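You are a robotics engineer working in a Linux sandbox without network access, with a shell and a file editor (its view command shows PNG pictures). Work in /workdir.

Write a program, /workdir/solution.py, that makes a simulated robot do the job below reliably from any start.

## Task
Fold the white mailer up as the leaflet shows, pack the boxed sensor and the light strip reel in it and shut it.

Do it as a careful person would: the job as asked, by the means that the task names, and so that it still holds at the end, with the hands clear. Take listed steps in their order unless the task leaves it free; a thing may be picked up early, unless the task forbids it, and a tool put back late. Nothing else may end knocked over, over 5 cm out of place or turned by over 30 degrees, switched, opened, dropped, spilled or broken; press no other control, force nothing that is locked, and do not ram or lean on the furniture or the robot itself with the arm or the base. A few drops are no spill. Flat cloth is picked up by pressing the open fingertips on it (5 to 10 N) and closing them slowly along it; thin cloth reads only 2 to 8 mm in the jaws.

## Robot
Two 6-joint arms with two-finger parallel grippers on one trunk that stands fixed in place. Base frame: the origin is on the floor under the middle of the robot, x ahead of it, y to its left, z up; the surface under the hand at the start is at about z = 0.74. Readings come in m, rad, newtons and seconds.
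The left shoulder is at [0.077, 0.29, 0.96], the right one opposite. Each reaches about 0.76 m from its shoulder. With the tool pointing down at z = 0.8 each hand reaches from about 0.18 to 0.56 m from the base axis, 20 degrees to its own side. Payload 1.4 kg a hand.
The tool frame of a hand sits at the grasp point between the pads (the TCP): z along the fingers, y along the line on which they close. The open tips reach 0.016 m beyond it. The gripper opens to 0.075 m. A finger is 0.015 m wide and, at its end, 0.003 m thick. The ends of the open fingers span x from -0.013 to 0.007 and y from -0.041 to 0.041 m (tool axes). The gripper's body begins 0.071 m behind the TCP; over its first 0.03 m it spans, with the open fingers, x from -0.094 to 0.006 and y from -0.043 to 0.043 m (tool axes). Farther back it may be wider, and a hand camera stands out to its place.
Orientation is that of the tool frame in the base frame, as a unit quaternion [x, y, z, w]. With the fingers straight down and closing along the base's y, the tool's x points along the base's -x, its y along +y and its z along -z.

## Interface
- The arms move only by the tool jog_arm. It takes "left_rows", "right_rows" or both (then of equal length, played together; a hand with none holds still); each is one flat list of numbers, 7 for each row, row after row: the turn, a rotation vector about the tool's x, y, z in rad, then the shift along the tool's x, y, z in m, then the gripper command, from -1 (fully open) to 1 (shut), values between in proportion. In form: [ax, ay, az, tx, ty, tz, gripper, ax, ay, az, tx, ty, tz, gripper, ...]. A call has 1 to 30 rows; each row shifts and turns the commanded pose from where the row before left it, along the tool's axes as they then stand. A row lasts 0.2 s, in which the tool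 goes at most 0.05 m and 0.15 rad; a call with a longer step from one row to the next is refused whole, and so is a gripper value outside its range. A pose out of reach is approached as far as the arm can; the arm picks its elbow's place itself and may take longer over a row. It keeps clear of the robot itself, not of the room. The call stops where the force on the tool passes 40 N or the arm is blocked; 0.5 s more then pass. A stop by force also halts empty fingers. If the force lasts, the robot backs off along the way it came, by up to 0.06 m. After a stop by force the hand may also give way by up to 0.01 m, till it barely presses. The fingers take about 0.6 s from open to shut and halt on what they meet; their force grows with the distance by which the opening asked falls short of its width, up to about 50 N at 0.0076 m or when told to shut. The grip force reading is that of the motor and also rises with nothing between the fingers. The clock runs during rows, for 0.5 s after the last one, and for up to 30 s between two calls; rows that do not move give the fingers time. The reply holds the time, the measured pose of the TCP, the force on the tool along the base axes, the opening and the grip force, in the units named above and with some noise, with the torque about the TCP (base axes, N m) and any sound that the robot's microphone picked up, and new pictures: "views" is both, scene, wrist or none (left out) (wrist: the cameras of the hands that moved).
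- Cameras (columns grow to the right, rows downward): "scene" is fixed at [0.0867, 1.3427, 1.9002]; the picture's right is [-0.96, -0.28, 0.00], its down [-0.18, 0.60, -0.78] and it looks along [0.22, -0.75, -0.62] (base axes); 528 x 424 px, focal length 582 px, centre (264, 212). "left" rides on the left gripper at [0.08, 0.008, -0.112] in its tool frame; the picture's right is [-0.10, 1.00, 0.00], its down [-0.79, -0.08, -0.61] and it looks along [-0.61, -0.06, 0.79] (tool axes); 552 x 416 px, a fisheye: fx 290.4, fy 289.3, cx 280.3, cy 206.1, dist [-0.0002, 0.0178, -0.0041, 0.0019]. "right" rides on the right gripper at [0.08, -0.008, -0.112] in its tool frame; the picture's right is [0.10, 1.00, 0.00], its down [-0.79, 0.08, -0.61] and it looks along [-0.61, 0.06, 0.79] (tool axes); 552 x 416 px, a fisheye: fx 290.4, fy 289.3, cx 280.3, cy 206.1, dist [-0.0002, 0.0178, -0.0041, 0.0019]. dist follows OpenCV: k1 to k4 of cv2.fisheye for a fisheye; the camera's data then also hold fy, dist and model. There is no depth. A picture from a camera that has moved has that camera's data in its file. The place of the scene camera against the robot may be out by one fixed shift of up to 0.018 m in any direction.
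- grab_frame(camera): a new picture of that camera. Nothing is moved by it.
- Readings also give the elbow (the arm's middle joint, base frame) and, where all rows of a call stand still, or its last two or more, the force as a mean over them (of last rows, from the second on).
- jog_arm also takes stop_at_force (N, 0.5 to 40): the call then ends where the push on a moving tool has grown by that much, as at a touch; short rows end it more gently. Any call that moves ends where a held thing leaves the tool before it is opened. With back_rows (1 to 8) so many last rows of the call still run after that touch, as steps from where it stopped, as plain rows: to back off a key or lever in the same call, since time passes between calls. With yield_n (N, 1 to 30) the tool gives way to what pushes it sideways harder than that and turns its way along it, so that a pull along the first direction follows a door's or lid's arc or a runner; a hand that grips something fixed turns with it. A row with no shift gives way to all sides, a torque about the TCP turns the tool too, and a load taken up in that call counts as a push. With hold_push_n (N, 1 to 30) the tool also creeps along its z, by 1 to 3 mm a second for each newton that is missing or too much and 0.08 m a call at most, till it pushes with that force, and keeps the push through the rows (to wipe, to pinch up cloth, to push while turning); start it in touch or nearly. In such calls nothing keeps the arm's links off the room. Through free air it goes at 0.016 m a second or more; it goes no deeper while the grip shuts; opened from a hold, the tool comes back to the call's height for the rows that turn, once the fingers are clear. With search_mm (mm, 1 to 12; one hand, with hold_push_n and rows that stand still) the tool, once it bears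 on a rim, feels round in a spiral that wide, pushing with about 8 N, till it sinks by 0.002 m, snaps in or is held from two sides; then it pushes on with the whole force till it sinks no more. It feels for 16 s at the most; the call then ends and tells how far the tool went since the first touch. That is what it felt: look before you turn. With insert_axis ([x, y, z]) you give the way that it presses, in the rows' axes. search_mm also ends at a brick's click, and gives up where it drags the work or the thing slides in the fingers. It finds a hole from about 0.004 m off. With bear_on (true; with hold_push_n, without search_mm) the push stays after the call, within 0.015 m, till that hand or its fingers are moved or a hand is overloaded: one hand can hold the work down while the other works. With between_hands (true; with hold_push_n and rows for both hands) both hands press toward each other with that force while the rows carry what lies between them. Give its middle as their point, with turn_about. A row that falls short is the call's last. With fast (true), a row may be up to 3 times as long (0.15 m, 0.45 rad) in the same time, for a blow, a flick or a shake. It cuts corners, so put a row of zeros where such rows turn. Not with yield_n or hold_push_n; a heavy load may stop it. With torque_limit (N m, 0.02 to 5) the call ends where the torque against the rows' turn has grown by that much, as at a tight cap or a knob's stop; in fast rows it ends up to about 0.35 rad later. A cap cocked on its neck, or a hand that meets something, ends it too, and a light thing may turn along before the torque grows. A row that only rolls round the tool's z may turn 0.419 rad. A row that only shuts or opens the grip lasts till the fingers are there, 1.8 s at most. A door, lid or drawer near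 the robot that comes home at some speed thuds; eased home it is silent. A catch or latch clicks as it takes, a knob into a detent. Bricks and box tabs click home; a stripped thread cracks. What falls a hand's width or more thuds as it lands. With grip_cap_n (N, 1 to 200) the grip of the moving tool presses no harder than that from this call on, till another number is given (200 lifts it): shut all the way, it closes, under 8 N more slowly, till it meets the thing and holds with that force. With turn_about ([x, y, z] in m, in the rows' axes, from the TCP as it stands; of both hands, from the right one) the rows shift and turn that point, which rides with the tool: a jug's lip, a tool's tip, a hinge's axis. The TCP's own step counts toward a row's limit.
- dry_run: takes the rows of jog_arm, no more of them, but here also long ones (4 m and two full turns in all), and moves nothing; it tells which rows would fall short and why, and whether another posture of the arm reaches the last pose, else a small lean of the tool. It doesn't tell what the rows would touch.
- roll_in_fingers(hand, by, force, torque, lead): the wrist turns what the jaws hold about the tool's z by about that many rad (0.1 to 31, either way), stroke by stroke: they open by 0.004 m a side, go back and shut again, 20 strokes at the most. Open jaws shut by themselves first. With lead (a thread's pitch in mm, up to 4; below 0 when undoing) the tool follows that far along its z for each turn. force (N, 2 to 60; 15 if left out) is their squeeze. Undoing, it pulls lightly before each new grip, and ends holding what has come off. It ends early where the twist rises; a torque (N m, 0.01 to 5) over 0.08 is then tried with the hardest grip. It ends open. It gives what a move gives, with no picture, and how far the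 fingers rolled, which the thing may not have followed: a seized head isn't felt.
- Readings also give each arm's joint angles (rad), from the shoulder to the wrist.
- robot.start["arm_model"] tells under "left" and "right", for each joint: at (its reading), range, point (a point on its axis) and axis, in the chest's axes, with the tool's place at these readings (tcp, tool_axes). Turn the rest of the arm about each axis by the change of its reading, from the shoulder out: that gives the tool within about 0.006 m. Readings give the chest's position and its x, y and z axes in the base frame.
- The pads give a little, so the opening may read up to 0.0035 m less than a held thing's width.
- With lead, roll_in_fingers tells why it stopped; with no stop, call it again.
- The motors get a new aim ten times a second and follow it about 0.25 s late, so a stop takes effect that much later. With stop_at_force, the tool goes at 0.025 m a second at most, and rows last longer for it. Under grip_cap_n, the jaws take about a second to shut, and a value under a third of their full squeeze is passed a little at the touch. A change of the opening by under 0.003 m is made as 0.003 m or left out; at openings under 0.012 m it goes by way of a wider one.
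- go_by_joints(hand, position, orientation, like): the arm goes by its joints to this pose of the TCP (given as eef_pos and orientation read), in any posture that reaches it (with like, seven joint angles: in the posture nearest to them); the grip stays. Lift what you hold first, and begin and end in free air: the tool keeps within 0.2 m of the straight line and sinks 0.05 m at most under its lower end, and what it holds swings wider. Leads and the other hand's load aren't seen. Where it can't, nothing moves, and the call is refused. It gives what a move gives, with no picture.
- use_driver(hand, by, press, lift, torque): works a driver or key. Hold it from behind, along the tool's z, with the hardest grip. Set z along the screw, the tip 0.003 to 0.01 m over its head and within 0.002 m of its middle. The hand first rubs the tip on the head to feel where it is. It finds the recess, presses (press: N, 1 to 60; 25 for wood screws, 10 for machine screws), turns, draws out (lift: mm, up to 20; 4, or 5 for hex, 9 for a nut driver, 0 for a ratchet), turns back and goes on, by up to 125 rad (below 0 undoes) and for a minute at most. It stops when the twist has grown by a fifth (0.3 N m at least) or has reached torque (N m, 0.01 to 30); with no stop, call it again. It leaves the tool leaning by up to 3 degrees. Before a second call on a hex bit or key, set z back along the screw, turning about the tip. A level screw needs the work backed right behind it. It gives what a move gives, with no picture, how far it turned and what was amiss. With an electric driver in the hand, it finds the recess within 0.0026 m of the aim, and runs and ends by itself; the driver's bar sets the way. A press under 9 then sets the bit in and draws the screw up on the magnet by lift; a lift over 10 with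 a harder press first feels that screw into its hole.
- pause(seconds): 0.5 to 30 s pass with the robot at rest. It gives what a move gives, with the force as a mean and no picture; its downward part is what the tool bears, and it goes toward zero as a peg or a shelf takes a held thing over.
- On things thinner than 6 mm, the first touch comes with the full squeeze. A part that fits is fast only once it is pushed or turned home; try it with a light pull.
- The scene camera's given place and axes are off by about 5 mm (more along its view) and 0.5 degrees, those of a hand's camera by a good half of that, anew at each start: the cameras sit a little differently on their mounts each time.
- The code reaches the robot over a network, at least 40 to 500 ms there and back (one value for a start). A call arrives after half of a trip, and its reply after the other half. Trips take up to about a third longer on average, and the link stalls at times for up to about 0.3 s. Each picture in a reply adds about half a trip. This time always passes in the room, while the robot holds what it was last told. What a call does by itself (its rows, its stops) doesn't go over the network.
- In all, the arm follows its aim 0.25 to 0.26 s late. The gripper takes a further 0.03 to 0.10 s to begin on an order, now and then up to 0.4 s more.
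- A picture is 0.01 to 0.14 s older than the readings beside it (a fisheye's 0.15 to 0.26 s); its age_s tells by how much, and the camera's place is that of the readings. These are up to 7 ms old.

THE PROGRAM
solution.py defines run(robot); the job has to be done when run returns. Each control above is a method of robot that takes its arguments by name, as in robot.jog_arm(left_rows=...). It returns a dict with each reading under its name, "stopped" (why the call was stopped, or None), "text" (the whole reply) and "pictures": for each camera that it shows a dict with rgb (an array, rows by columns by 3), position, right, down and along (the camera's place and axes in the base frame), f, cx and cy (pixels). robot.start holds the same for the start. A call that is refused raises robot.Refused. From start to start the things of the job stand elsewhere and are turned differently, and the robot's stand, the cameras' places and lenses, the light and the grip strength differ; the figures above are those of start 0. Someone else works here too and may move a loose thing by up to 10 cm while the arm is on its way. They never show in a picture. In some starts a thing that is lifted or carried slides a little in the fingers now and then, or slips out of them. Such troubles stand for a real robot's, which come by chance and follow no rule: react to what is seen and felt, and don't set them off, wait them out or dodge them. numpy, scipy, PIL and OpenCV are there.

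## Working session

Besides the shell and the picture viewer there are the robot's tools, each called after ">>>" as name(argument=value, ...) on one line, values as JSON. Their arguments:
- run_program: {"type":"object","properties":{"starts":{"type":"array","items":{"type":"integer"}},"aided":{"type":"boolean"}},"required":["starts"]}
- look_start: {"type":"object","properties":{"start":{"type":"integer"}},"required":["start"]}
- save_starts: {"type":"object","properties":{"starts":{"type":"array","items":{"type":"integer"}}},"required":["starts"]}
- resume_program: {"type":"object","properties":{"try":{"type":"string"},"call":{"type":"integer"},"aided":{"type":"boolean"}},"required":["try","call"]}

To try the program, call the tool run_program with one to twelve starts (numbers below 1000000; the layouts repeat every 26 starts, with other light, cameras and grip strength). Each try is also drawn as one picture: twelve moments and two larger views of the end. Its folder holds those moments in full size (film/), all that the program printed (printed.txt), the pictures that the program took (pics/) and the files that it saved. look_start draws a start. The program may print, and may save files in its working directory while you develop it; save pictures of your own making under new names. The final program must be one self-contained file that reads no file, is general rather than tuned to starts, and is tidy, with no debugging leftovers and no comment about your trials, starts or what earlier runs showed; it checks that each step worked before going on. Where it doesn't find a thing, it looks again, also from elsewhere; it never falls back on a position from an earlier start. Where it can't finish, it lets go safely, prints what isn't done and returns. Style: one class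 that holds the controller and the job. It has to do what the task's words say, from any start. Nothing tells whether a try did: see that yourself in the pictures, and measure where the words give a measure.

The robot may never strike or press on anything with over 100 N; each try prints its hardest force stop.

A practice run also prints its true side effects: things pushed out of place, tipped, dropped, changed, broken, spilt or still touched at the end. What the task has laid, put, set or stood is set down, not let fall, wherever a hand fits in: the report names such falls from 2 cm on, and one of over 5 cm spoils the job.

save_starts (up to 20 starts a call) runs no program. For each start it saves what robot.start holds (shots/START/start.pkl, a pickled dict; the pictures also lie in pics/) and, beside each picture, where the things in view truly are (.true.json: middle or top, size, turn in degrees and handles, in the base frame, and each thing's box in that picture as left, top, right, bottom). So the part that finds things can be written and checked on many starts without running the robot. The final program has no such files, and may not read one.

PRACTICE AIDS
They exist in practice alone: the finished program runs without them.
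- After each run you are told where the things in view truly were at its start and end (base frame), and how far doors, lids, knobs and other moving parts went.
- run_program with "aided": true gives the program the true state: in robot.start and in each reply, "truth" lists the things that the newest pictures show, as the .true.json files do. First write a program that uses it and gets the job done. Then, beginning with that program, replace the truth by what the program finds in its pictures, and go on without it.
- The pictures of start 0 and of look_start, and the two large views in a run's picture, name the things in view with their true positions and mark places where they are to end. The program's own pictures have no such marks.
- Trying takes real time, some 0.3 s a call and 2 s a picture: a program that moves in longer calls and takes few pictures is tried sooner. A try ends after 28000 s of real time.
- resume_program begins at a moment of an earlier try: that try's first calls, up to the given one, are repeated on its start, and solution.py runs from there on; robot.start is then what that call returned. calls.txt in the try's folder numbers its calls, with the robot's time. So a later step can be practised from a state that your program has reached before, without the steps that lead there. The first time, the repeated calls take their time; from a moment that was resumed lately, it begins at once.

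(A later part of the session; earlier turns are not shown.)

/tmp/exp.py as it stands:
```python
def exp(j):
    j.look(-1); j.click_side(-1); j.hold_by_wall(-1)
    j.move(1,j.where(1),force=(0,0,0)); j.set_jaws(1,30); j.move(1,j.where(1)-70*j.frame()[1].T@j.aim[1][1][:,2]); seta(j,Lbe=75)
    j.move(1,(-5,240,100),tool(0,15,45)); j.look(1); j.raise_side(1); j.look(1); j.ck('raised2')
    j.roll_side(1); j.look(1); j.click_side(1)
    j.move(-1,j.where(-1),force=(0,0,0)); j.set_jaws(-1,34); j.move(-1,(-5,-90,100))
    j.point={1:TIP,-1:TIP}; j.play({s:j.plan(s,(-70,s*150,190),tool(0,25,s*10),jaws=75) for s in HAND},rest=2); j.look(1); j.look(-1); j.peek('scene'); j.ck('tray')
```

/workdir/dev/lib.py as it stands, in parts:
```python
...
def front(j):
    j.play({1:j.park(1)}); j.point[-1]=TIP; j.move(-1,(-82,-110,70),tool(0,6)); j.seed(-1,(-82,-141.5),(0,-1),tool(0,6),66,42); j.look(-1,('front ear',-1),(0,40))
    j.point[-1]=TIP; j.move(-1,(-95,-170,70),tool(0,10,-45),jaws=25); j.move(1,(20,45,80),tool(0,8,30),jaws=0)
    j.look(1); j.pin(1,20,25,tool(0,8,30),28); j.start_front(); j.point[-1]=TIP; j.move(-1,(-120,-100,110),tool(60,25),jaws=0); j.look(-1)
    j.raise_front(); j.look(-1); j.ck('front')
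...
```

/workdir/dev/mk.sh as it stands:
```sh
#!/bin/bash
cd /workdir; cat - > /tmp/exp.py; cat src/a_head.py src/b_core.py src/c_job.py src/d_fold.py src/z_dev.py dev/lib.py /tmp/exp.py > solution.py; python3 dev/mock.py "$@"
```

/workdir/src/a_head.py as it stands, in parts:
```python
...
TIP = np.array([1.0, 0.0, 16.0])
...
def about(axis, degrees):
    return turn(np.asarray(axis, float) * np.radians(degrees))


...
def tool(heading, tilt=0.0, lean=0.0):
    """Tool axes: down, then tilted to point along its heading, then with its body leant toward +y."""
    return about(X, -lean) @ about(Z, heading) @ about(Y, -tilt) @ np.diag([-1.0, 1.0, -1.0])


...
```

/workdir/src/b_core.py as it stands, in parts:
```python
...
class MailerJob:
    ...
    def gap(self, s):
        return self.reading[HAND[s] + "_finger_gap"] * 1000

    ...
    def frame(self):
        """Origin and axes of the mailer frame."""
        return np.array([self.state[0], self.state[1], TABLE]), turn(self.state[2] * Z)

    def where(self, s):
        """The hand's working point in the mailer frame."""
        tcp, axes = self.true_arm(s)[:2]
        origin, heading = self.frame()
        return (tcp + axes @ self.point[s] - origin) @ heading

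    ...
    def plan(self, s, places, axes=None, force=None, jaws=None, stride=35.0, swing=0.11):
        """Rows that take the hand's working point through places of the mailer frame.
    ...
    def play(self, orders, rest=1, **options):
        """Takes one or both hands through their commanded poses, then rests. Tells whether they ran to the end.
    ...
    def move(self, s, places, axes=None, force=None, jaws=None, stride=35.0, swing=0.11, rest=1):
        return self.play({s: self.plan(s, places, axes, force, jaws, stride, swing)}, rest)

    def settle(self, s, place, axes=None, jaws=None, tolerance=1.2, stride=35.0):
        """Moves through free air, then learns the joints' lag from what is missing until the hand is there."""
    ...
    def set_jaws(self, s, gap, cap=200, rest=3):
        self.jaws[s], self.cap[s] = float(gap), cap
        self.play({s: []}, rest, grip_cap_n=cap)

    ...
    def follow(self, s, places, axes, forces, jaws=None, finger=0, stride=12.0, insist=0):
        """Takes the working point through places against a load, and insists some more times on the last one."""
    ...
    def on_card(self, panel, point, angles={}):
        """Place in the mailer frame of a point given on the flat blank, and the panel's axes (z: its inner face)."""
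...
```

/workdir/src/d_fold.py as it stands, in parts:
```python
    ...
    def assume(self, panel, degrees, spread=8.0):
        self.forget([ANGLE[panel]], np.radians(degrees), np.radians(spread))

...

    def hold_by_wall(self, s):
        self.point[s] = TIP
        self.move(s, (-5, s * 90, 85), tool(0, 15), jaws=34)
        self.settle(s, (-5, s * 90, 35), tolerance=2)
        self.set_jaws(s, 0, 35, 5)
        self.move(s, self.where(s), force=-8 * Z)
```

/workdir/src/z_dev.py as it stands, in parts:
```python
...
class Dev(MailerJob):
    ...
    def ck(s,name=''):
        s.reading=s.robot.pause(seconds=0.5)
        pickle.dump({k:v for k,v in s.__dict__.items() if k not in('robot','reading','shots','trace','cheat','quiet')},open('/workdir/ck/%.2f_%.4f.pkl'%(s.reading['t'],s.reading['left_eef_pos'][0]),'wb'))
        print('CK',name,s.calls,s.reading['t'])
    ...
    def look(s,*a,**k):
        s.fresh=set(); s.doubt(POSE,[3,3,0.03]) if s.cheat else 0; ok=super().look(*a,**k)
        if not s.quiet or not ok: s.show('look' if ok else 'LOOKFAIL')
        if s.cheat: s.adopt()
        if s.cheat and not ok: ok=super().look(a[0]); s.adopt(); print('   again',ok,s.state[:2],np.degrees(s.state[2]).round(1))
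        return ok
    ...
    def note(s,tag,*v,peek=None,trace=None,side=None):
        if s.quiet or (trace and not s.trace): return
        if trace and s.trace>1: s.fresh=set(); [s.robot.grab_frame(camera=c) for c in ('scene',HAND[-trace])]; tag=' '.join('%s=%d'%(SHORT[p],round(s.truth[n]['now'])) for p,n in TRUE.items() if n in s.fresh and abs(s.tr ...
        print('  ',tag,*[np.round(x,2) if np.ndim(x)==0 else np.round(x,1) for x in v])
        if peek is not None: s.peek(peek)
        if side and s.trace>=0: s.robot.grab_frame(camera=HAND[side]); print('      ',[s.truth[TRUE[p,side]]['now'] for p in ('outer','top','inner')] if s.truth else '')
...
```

View /tmp/m.png

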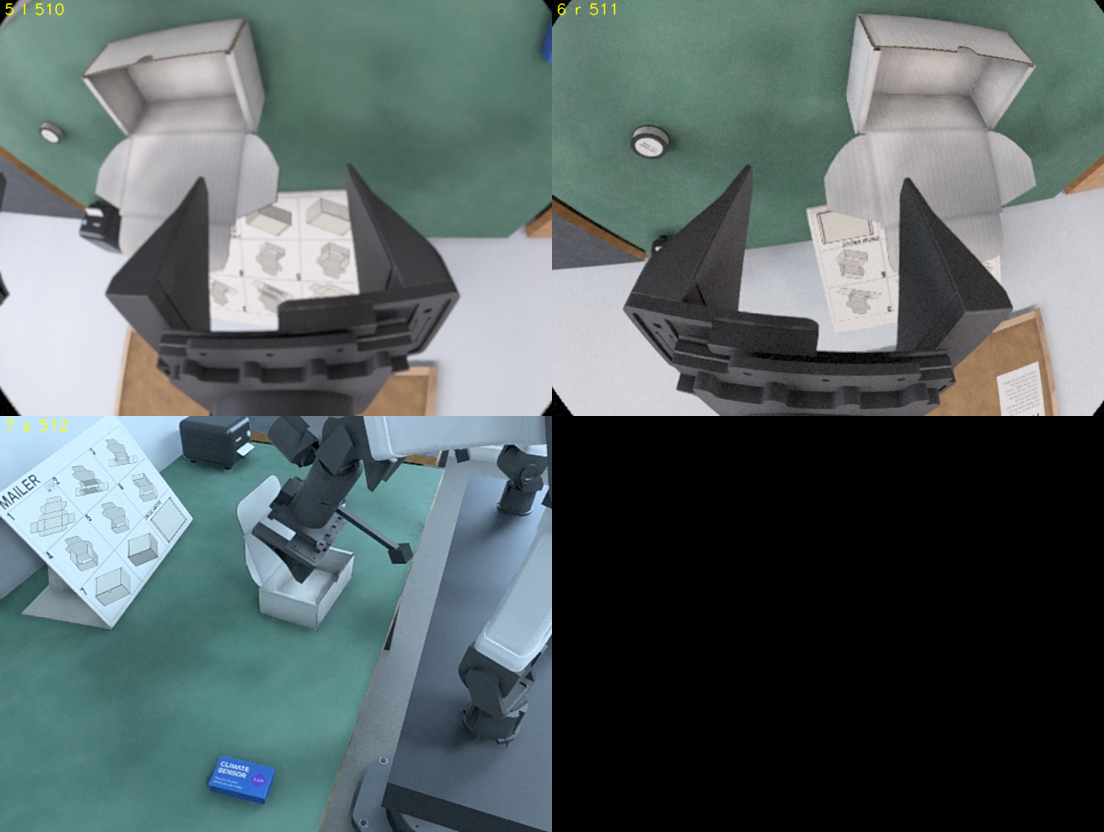

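```bash
cd /workdir; cat > src/e_lid.py <<'E'

    # ---------------------------------------------------------------- shutting

    def lid_lean(self):
        """Degrees by which the lid leans toward the front."""
        return self.angle("back") + self.angle("lid") - 90

    def fold_wing(self, s):
        """The front finger swings a wing round, the rear one passes behind the lid, and the jaws crease the wing against it."""
        start, lid, path = self.angle(("wing", s)), self.angle("lid"), []
        for angle in [start - 18, start] + [a for a in (22, 44, 66, 86, 104, 120, 134) if a > start + 8]:
            give = np.interp(angle - start, [0, 15], [0, 1]) * np.interp(angle, [40, 100], [8, 0])
            place, card = self.on_card(("wing", s), (178, s * 124, -3.5), {"lid": lid + give, ("wing", s): angle})
            path.append((place, card[:, 2] * (3.5 if angle > start else 0), np.interp(angle, [20, 80, 104, 134], [30, 60, 56, 38])))
        places, forces, gaps = zip(*path)
        axes = about(Y, -self.lid_lean()) @ tool(-s * 90, 64)
        self.point[s] = TIP - s * gaps[0] / 2 * Y
        self.move(s, places[0] - 45 * axes[:, 2], axes, (0, 0, 0), gaps[0])
        self.settle(s, places[0], tolerance=3)
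        self.follow(s, places[1:], axes, forces[1:], gaps[1:], finger=-s)
        self.note("swung", places[-1] - self.where(s), peek=s)
        self.point[s] = TIP + s * gaps[-1] / 2 * Y
        rear = self.on_card("lid", (178, s * 50, -1.5))[0]
        self.point[s] = TIP + s * 9 * Y
        self.move(s, rear, force=(0, -s * 2, 0), jaws=18, stride=3)
        self.set_jaws(s, 0, 20, 8)
        self.note("creased", self.gap(s), self.where(s), peek=s)
        self.point[s] = TIP + s * 35 * Y
        self.move(s, rear + 6 * X, force=(0, 0, 0), jaws=70, stride=8)
        self.move(s, rear + 6 * X + s * 60 * Y + 20 * Z)
        self.assume(("wing", s), 88, 5)

    def tuck_path(self, s, angles):
        """Places and tool axes of jaws that hold the tuck flap by its free edge."""
        path = []
        for angle in angles:
            place = self.on_card("tuck", (262, s * 35, 0), {"lid": -8, "tuck": angle})[0]
            path.append((place, about(Y, 98 - self.angle("back") - angle) @ tool(-s * 90, 30)))
        return zip(*path)

    def fold_tuck(self, s):
        place = self.on_card("tuck", (262, s * 35, 0))[0]
        axes = about(Y, -self.lid_lean() - self.angle("tuck")) @ tool(-s * 90, 30)
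        self.point[s] = TIP
        self.move(s, place - 55 * axes[:, 2], axes, (0, 0, 0), 50)
        self.settle(s, place, tolerance=3)
        self.set_jaws(s, 0, 45, 5)
        self.note("gap", self.gap(s))
        self.move(s, *self.tuck_path(s, [10, 30, 50, 70, 90, 108]), force=-6 * Z, swing=0.1, rest=4)
        self.note("peak", peek=-s)
        self.move(s, *self.tuck_path(s, [85, 58]), force=(0, 0, 0), swing=0.14)
        self.assume("tuck", 55)
        self.assume("lid", -5)
        self.set_jaws(s, 24)
        self.move(s, self.where(s) - 50 * self.frame()[1].T @ self.aim[s][1][:, 2])
E
sed -i 's#src/d_fold.py src/z_dev.py#src/d_fold.py src/e_lid.py src/z_dev.py#' dev/mk.sh
python3 - <<'E'
s=open('/workdir/src/d_fold.py').read()
a=s.index("    def hold_by_wall(self")
s=s[:a]+'''    def hold_by_wall(self, s, x=-5, tilt=15):
        axes, place = tool(0, tilt), np.array([x, s * 90, 35])
        self.point[s] = TIP
        self.move(s, place - 55 * axes[:, 2], axes, jaws=34)
        self.settle(s, place, tolerance=2)
        self.set_jaws(s, 0, 45, 5)
        self.move(s, self.where(s), force=-10 * Z)

    def release(self, s, gap=34):
        self.move(s, self.where(s), force=(0, 0, 0), rest=0)
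        self.set_jaws(s, gap)
        self.move(s, self.where(s) - 65 * self.frame()[1].T @ self.aim[s][1][:, 2])
'''
open('/workdir/src/d_fold.py','w').write(s)
E
dev/mk.sh ck617.6 <<E
def exp(j):
    j.move(1,(20,230,170),tool(-60,40,0)); j.look(1)
    j.hold_by_wall(-1,-18,38); j.look(1); j.fold_wing(1); j.look(1); j.ck('w1')
    j.release(-1); j.point[1]=TIP; j.play({1:j.plan(1,(-70,120,130),tool(0,38)),-1:j.plan(-1,(20,-230,170),tool(60,40))}); j.look(1); j.look(-1)
    j.hold_by_wall(1,-18,38); j.look(-1); j.fold_wing(-1); j.look(-1); j.ck('w2')
    j.release(1); j.point[-1]=TIP; j.play({-1:j.plan(-1,(-40,-210,200),tool(30,35)),1:j.plan(1,(0,150,270),tool(-60,30))}); j.look(1); j.look(-1)
    j.fold_tuck(1); j.look(-1); j.ck('tuck')
E
```

```text
3:hold_by_wall r Rfe=1 Ro=1 Rt=1 Ri=1
3:fold_wing l ik=-43 cmdik=-10 Lw=1 LID=0 TUCK=0
4:release r Rfe=1 Ro=1 Rt=1 Ri=1
5:hold_by_wall l Lt=1 Li=1 Lfe=0 Lo=1
5:fold_wing r Rw=0 LID=0 TUCK=0
6:release l Lt=1 Li=2 Lfe=1 Lo=1
7:fold_tuck l ik=-115 cmdik=-10 TUCK=2
mock t=83
```

```bash
cd /workdir; ls; wc -l src/*.py dev/*.py; cat dev/mk.sh
```

```text
ck
dev
pics
runs
shots
solution.py
src
start0
   218 src/a_head.py
   426 src/b_core.py
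   194 src/c_job.py
   239 src/d_fold.py
    55 src/e_lid.py
    75 src/z_dev.py
    50 dev/base0.py
   167 dev/base1.py
    22 dev/cal1.py
    24 dev/cal2.py
    38 dev/cam.py
    54 dev/flat.py
    37 dev/kin.py
    20 dev/kin0.py
     9 dev/lag.py
    21 dev/layouts.py
    41 dev/lib.py
    77 dev/mock.py
    12 dev/off.py
    12 dev/stiff.py
    18 dev/t1.py
    17 dev/view.py
    10 dev/zoom.py
  1836 total
#!/bin/bash
cd /workdir; cat - > /tmp/exp.py; cat src/a_head.py src/b_core.py src/c_job.py src/d_fold.py src/e_lid.py src/z_dev.py dev/lib.py /tmp/exp.py > solution.py; python3 dev/mock.py "$@"
```

```bash
cd /workdir; cat src/a_head.py
```

```text
"""Folds the white mailer, packs the boxed sensor and the light strip reel, and shuts it.

Lengths are in mm, forces in N. A hand is named by its side: +1 left, -1 right.
The mailer frame sits on the table under the middle of the mailer's floor, with x toward the lid.
"""
import re

import cv2
import numpy as np
from scipy.spatial.transform import Rotation

HAND = {1: "left", -1: "right"}
TABLE = 740.0
X, Y, Z = np.eye(3)

# Arm: joint ranges, joint stiffness (N mm / rad), link lengths, and the lag of a joint moving down / up.
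LIMITS = np.array([[-2.583, 3.019], [-1.536, 2.059], [0.035, 3.054], [-1.536, 1.536], [0.035, 3.107], [-2.059, 2.059]])
STIFFNESS = np.array([80e3, 80e3, 80e3, 10e3, 10e3, 10e3])
UPPER_ARM, FOREARM, FOREARM_BEND = 264.0, np.hypot(245, 60), np.arctan2(60, 245)
LAG = np.array([[-6, -16, -22, -15, -13, -12], [6, 22, 10, 15, 13, 12]]) / 1000
BACKLASH = np.array([2, 1, 0.6, 3, 3, 4.5]) / 1000
TIP = np.array([1.0, 0.0, 16.0])

# Blank: panel -> (parent, point on its crease, direction from the crease to its free edge, outline).
# An outline starts and ends on the crease. Panels come in pairs where the name has a side.
CARD = 3.0
MIDDLE_PANELS = {
    "floor": (None, (0, 0), (1, 0), [(-56.5, 0), (-56.5, 93.2), (56.5, 93.2), (56.5, 0)]),
    "front": ("floor", (-56.5, 0), (-1, 0), [(-56.5, 0), (-56.5, 90), (-119, 90), (-119, 10.5), (-113.5, 9), (-108.5, 0)]),
    "back": ("floor", (56.5, 0), (1, 0), [(56.5, 0), (56.5, 90), (119.8, 90), (119.8, 0)]),
    "lid": ("back", (119.8, 0), (1, 0), [(119.8, 0), (119.8, 82), (229.5, 82), (229.5, 0)]),
    "tuck": ("lid", (229.5, 0), (1, 0), [(229.5, 0), (229.5, 77.5), (268, 77.5), (277, 75), (284, 68.5), (286.5, 59.5), (286.5, 0)]),
}
SIDE_PANELS = {
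    "front ear": ("front", (0, 90), [(-59.5, 90), (-59.5, 138), (-62, 141.5), (-101, 141.5), (-114.5, 118), (-117.5, 90)]),
    "back ear": ("back", (0, 90), [(59.5, 90), (59.5, 138), (62, 141.5), (101, 141.5), (114.5, 118), (117.5, 90)]),
    "outer": ("floor", (0, 93.2), [(-57.5, 93.2), (-57.5, 156.2), (57.5, 156.2), (57.5, 93.2)]),
    "top": ("outer", (0, 156.2), [(-53.5, 156.2), (-53.5, 163.1), (53.5, 163.1), (53.5, 156.2)]),
    "inner": ("top", (0, 163.1), [(-53.2, 163.1), (-50.5, 223.5), (-41, 223.5), (-40, 225.5), (-20, 225.5), (-19, 223.5),
                                  (19, 223.5), (20, 225.5), (40, 225.5), (41, 223.5), (50.5, 223.5), (53.2, 163.1)]),
    "wing": ("lid", (0, 82), [(121.5, 82), (127, 100), (137, 114), (150, 126), (168, 136), (205, 136), (221, 82)]),
}

# Places on the flat blank, well inside its outline, by which it can be slid.
GRIPS = [(x, s * y, 0) for s in HAND for x, y in [(0, 190), (0, 130), (0, 45), (-88, 110), (-88, 50), (88, 110), (88, 45), (180, 100), (180, 40), (255, 45)]]


def turn(vector):
    """Rotation matrix of a rotation vector."""
    return Rotation.from_rotvec(vector).as_matrix()


def rotvec(matrix):
    return Rotation.from_matrix(matrix).as_rotvec()


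def about(axis, degrees):
    return turn(np.asarray(axis, float) * np.radians(degrees))


def unit(v):
    return v / np.maximum(np.linalg.norm(v, axis=-1, keepdims=True), 1e-9)


def tool(heading, tilt=0.0, lean=0.0):
    """Tool axes: down, then tilted to point along its heading, then with its body leant toward +y."""
    return about(X, -lean) @ about(Z, heading) @ about(Y, -tilt) @ np.diag([-1.0, 1.0, -1.0])


def lowest_edge(axes):
    """The point of the fingertips that meets a level surface first, in the tool frame."""
    return TIP - 6 * X * np.sign(axes[2, 0]) * (abs(axes[2, 0]) > 0.05)


def forward(s, q):
    """TCP, tool axes, and a point on and the direction of each joint axis."""
    points = np.array([[60, 0, 960], [80, 0, 960], [80, 0, 1224], [325, 0, 1284], [325, 0, 1210], [325, 0, 1170]]) + 300.0 * s * Y
    axes = np.array([-s * Z, Y, Y, Y, s * X, s * Z])
    turns = turn(axes * (q - np.pi / 2 * np.array([0, 0, 1, 1, 1, 0]))[:, None])
    rot, shift = np.eye(3), np.zeros(3)
    for i, step in enumerate(turns):
        point = points[i].copy()
        points[i], axes[i] = rot @ point + shift, rot @ axes[i]
        shift, rot = rot @ (point - step @ point) + shift, rot @ step
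    return rot @ [281, 300 * s, 1043.7] + shift, rot @ np.diag([-1.0, 1.0, -1.0]), points, axes


def inverse(s, tcp, axes):
    """Joint angles for a tool pose, and their least distance from a limit (below 0: out of reach)."""
    wrist = tcp - 166.3 * axes[:, 2] - 44 * axes[:, 0] - [60, 300 * s, 960]
    azimuth = np.arctan2(wrist[1], wrist[0])
    local = turn(-azimuth * Z) @ axes
    side = np.arcsin(np.clip(local[1, 2], -1, 1))
    pitch = np.arctan2(-local[0, 2], -local[2, 2])
    out, up = np.hypot(wrist[0], wrist[1]) - 20 + 74.1 * np.sin(pitch), wrist[2] + 74.1 * np.cos(pitch)
    cosine = (out ** 2 + up ** 2 - UPPER_ARM ** 2 - FOREARM ** 2) / (2 * UPPER_ARM * FOREARM)
    elbow = np.arccos(np.clip(cosine, -1, 1))
    shoulder = np.arctan2(out, up) - np.arctan2(FOREARM * np.sin(elbow), UPPER_ARM + FOREARM * np.cos(elbow))
    rest = (turn(pitch * Y) @ turn(side * X)).T @ local
    q = np.array([-s * azimuth, shoulder, elbow + FOREARM_BEND, pitch + np.pi - shoulder - elbow - FOREARM_BEND,
                  np.pi / 2 + s * side, s * np.arctan2(-rest[1, 0], -rest[0, 0])])
    return q, min((q - LIMITS[:, 0]).min(), (LIMITS[:, 1] - q).min(), elbow - 0.2 if cosine < 1 else 0.8 - cosine)


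def hand_parts(gap):
    """Corners of the convex parts of a hand in the tool frame: two fingers, body, camera and wrist."""
    def block(xs, ys, zs):
        return np.array([(x, y, z) for x in xs for y in ys for z in zs], float)

    parts = []
    for side in (1, -1):
        near = [(16, -5, 3), (0, -13, 4.5), (-16, -30, 9.5)]
        far = [(-16, -30, 9.5), (-55, -94, 29)]
        for sections in (near, far):
            parts.append(np.vstack([block((x, 7), (side * gap / 2, side * (gap / 2 + t)), (z,)) for z, x, t in sections]))
    return parts + [block((-94, 7), (-55, 55), (-55, -105)), block((0, 105), (-22, 22), (-105, -145)),
                    block((-80, -8), (-38, 38), (-105, -205))]


def build_blank():
    """Names, parents, creases and outlines of all panels, parents first."""
    panels = {}
    for name, (parent, point, outward, half) in MIDDLE_PANELS.items():
        outline = [p for p in half if p[1]] + [p for p in half[-1:] if name == "front"] + [(x, -y) for x, y in half[::-1] if y]
        panels[name] = (parent, point, outward, outline)
    for s in HAND:
        for name, (parent, point, outline) in SIDE_PANELS.items():
            parent = (parent, s) if parent in SIDE_PANELS else parent
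            panels[name, s] = (parent, (0, s * point[1]), (0, s), [(x, s * y) for x, y in outline])
    names = list(panels)
    parents = [names.index(p[0]) if p[0] else -1 for p in panels.values()]
    pivots = np.array([[*p[1], 0] for p in panels.values()], float)
    axes = np.cross([[*p[2], 0] for p in panels.values()], Z)
    return names, parents, pivots, axes, [np.array(p[3], float) for p in panels.values()]


PANELS, PARENT, PIVOT, CREASE, OUTLINE = build_blank()


def draw_blank():
    """Picture of the flat blank at 1 px/mm around pixel (300, 300) that holds each panel's index, or -1."""
    labels = np.full((600, 600), -1, np.int16)
    for k, outline in enumerate(OUTLINE):
        cv2.fillPoly(labels, [np.round((outline[:, ::-1] + 300) * 16).astype(np.int32)], k, shift=4)
    return labels


LABELS = draw_blank()


def sample_edges(step=5.0):
    """Points along all panel edges of the flat blank: place, outward normal, panel, and whether the edge is cut."""
    rows = []
    for k, outline in enumerate(OUTLINE):
        sense = np.sign(cv2.contourArea(outline.astype(np.float32), oriented=True))
        for a, b in zip(outline, np.roll(outline, -1, axis=0)):
            length = np.linalg.norm(b - a)
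            normal = sense * np.array([b[1] - a[1], a[0] - b[0]]) / length
            count = int(length / step)
            for p in a + (b - a) * (np.arange(count)[:, None] + 0.5) / max(count, 1):
                beyond = LABELS[tuple(np.round(p + 2 * normal + 300).astype(int))]
                joined = beyond >= 0 and (PARENT[k] == beyond or PARENT[beyond] == k)
                rows.append([*p, 0, *normal, 0, k, not joined])
    rows = np.array(rows)
    return rows[:, :3], rows[:, 3:6], rows[:, 6].astype(int), rows[:, 7] > 0


EDGE_POINT, EDGE_NORMAL, EDGE_PANEL, EDGE_CUT = sample_edges()
MOVED_BY = np.eye(len(PANELS), dtype=bool)
for _k, _parent in enumerate(PARENT[1:], 1):
    MOVED_BY[_k] |= MOVED_BY[_parent]

# Layout of the estimated state. It starts with the mailer's x, y; then comes one angle for each panel (the floor's
# is the mailer's heading); then for each arm the joint offsets, their share that holds only near the last posture,
# the sag of the joints under gravity, the shift and turn of the arm's stand and of its camera, and the lens's errors.
ANGLE = {name: 2 + k for k, name in enumerate(PANELS)}
POSE = [0, 1, 2]
OFFSET, WOBBLE, SAG, STAND, MOUNT = (np.arange(6) + 6 * i for i in range(5))
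JOINTS, LENS = np.arange(24), np.arange(30, 33)
ARM_SPREAD = np.r_[[0.015] * 3, [0.035] * 3, [0.002] * 3, [0.004] * 3, 1e-6, 2e-5, 2e-5, 4e-5, 4e-5, 1e-6,
                   2, 2, 3, 0.006, 0.015, 0.003, [3.5] * 3, [0.005] * 3, 0.006, 1, 2]
ARM = {s: 2 + len(PANELS) + len(ARM_SPREAD) * i for i, s in enumerate(HAND)}
STATE_SIZE = 2 + len(PANELS) + 2 * len(ARM_SPREAD)


def place_panels(state):
    """Rotation and shift that take each panel from the flat blank to the base frame."""
    steps = turn(CREASE * state[2:2 + len(PANELS), None])
    rots, shifts = [turn(state[2] * Z)], [np.array([state[0], state[1], TABLE + CARD / 2])]
    for k, parent in enumerate(PARENT[1:], 1):
        rots.append(rots[parent] @ steps[k])
        shifts.append(shifts[parent] + rots[parent] @ (PIVOT[k] - steps[k] @ PIVOT[k]))
    return np.array(rots), np.array(shifts)


def nearest_card(rots, shifts, eye, points):
    """For rays from the eye through the points: where they first meet card (1 is at the point, inf nowhere)."""
    origin = np.einsum("kji,kj->ki", rots, eye - shifts)[:, None]
    ray = (points - eye) @ rots
    along = -origin[..., 2] / np.where(abs(ray[..., 2]) < 1e-6, 1e-6, ray[..., 2])
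    at = np.clip(origin[..., :2] + along[..., None] * ray[..., :2] + 300.5, 0, 599).astype(int)
    hit = (LABELS[at[..., 0], at[..., 1]] == np.arange(len(PANELS))[:, None]) & (along > 0)
    return np.where(hit, along, np.inf).min(0)


def project(lens, eye, axes, points):
    """Pixels of base frame points in a fisheye picture."""
    local = (points - eye) @ axes
    radius = np.hypot(local[..., 0], local[..., 1]) + 1e-9
    angle = np.arctan2(radius, local[..., 2])
    scale = angle * np.polyval([*lens["dist"][::-1], 1], np.minimum(angle, 1.4) ** 2) / radius
    return local[..., :2] * scale[..., None] * lens["focus"] + lens["centre"]


def pick(image, pixels):
    """Interpolated values of an image at a two-dimensional array of pixels."""
    return cv2.remap(image, pixels.astype(np.float32), None, cv2.INTER_LINEAR, borderMode=cv2.BORDER_REPLICATE)
```

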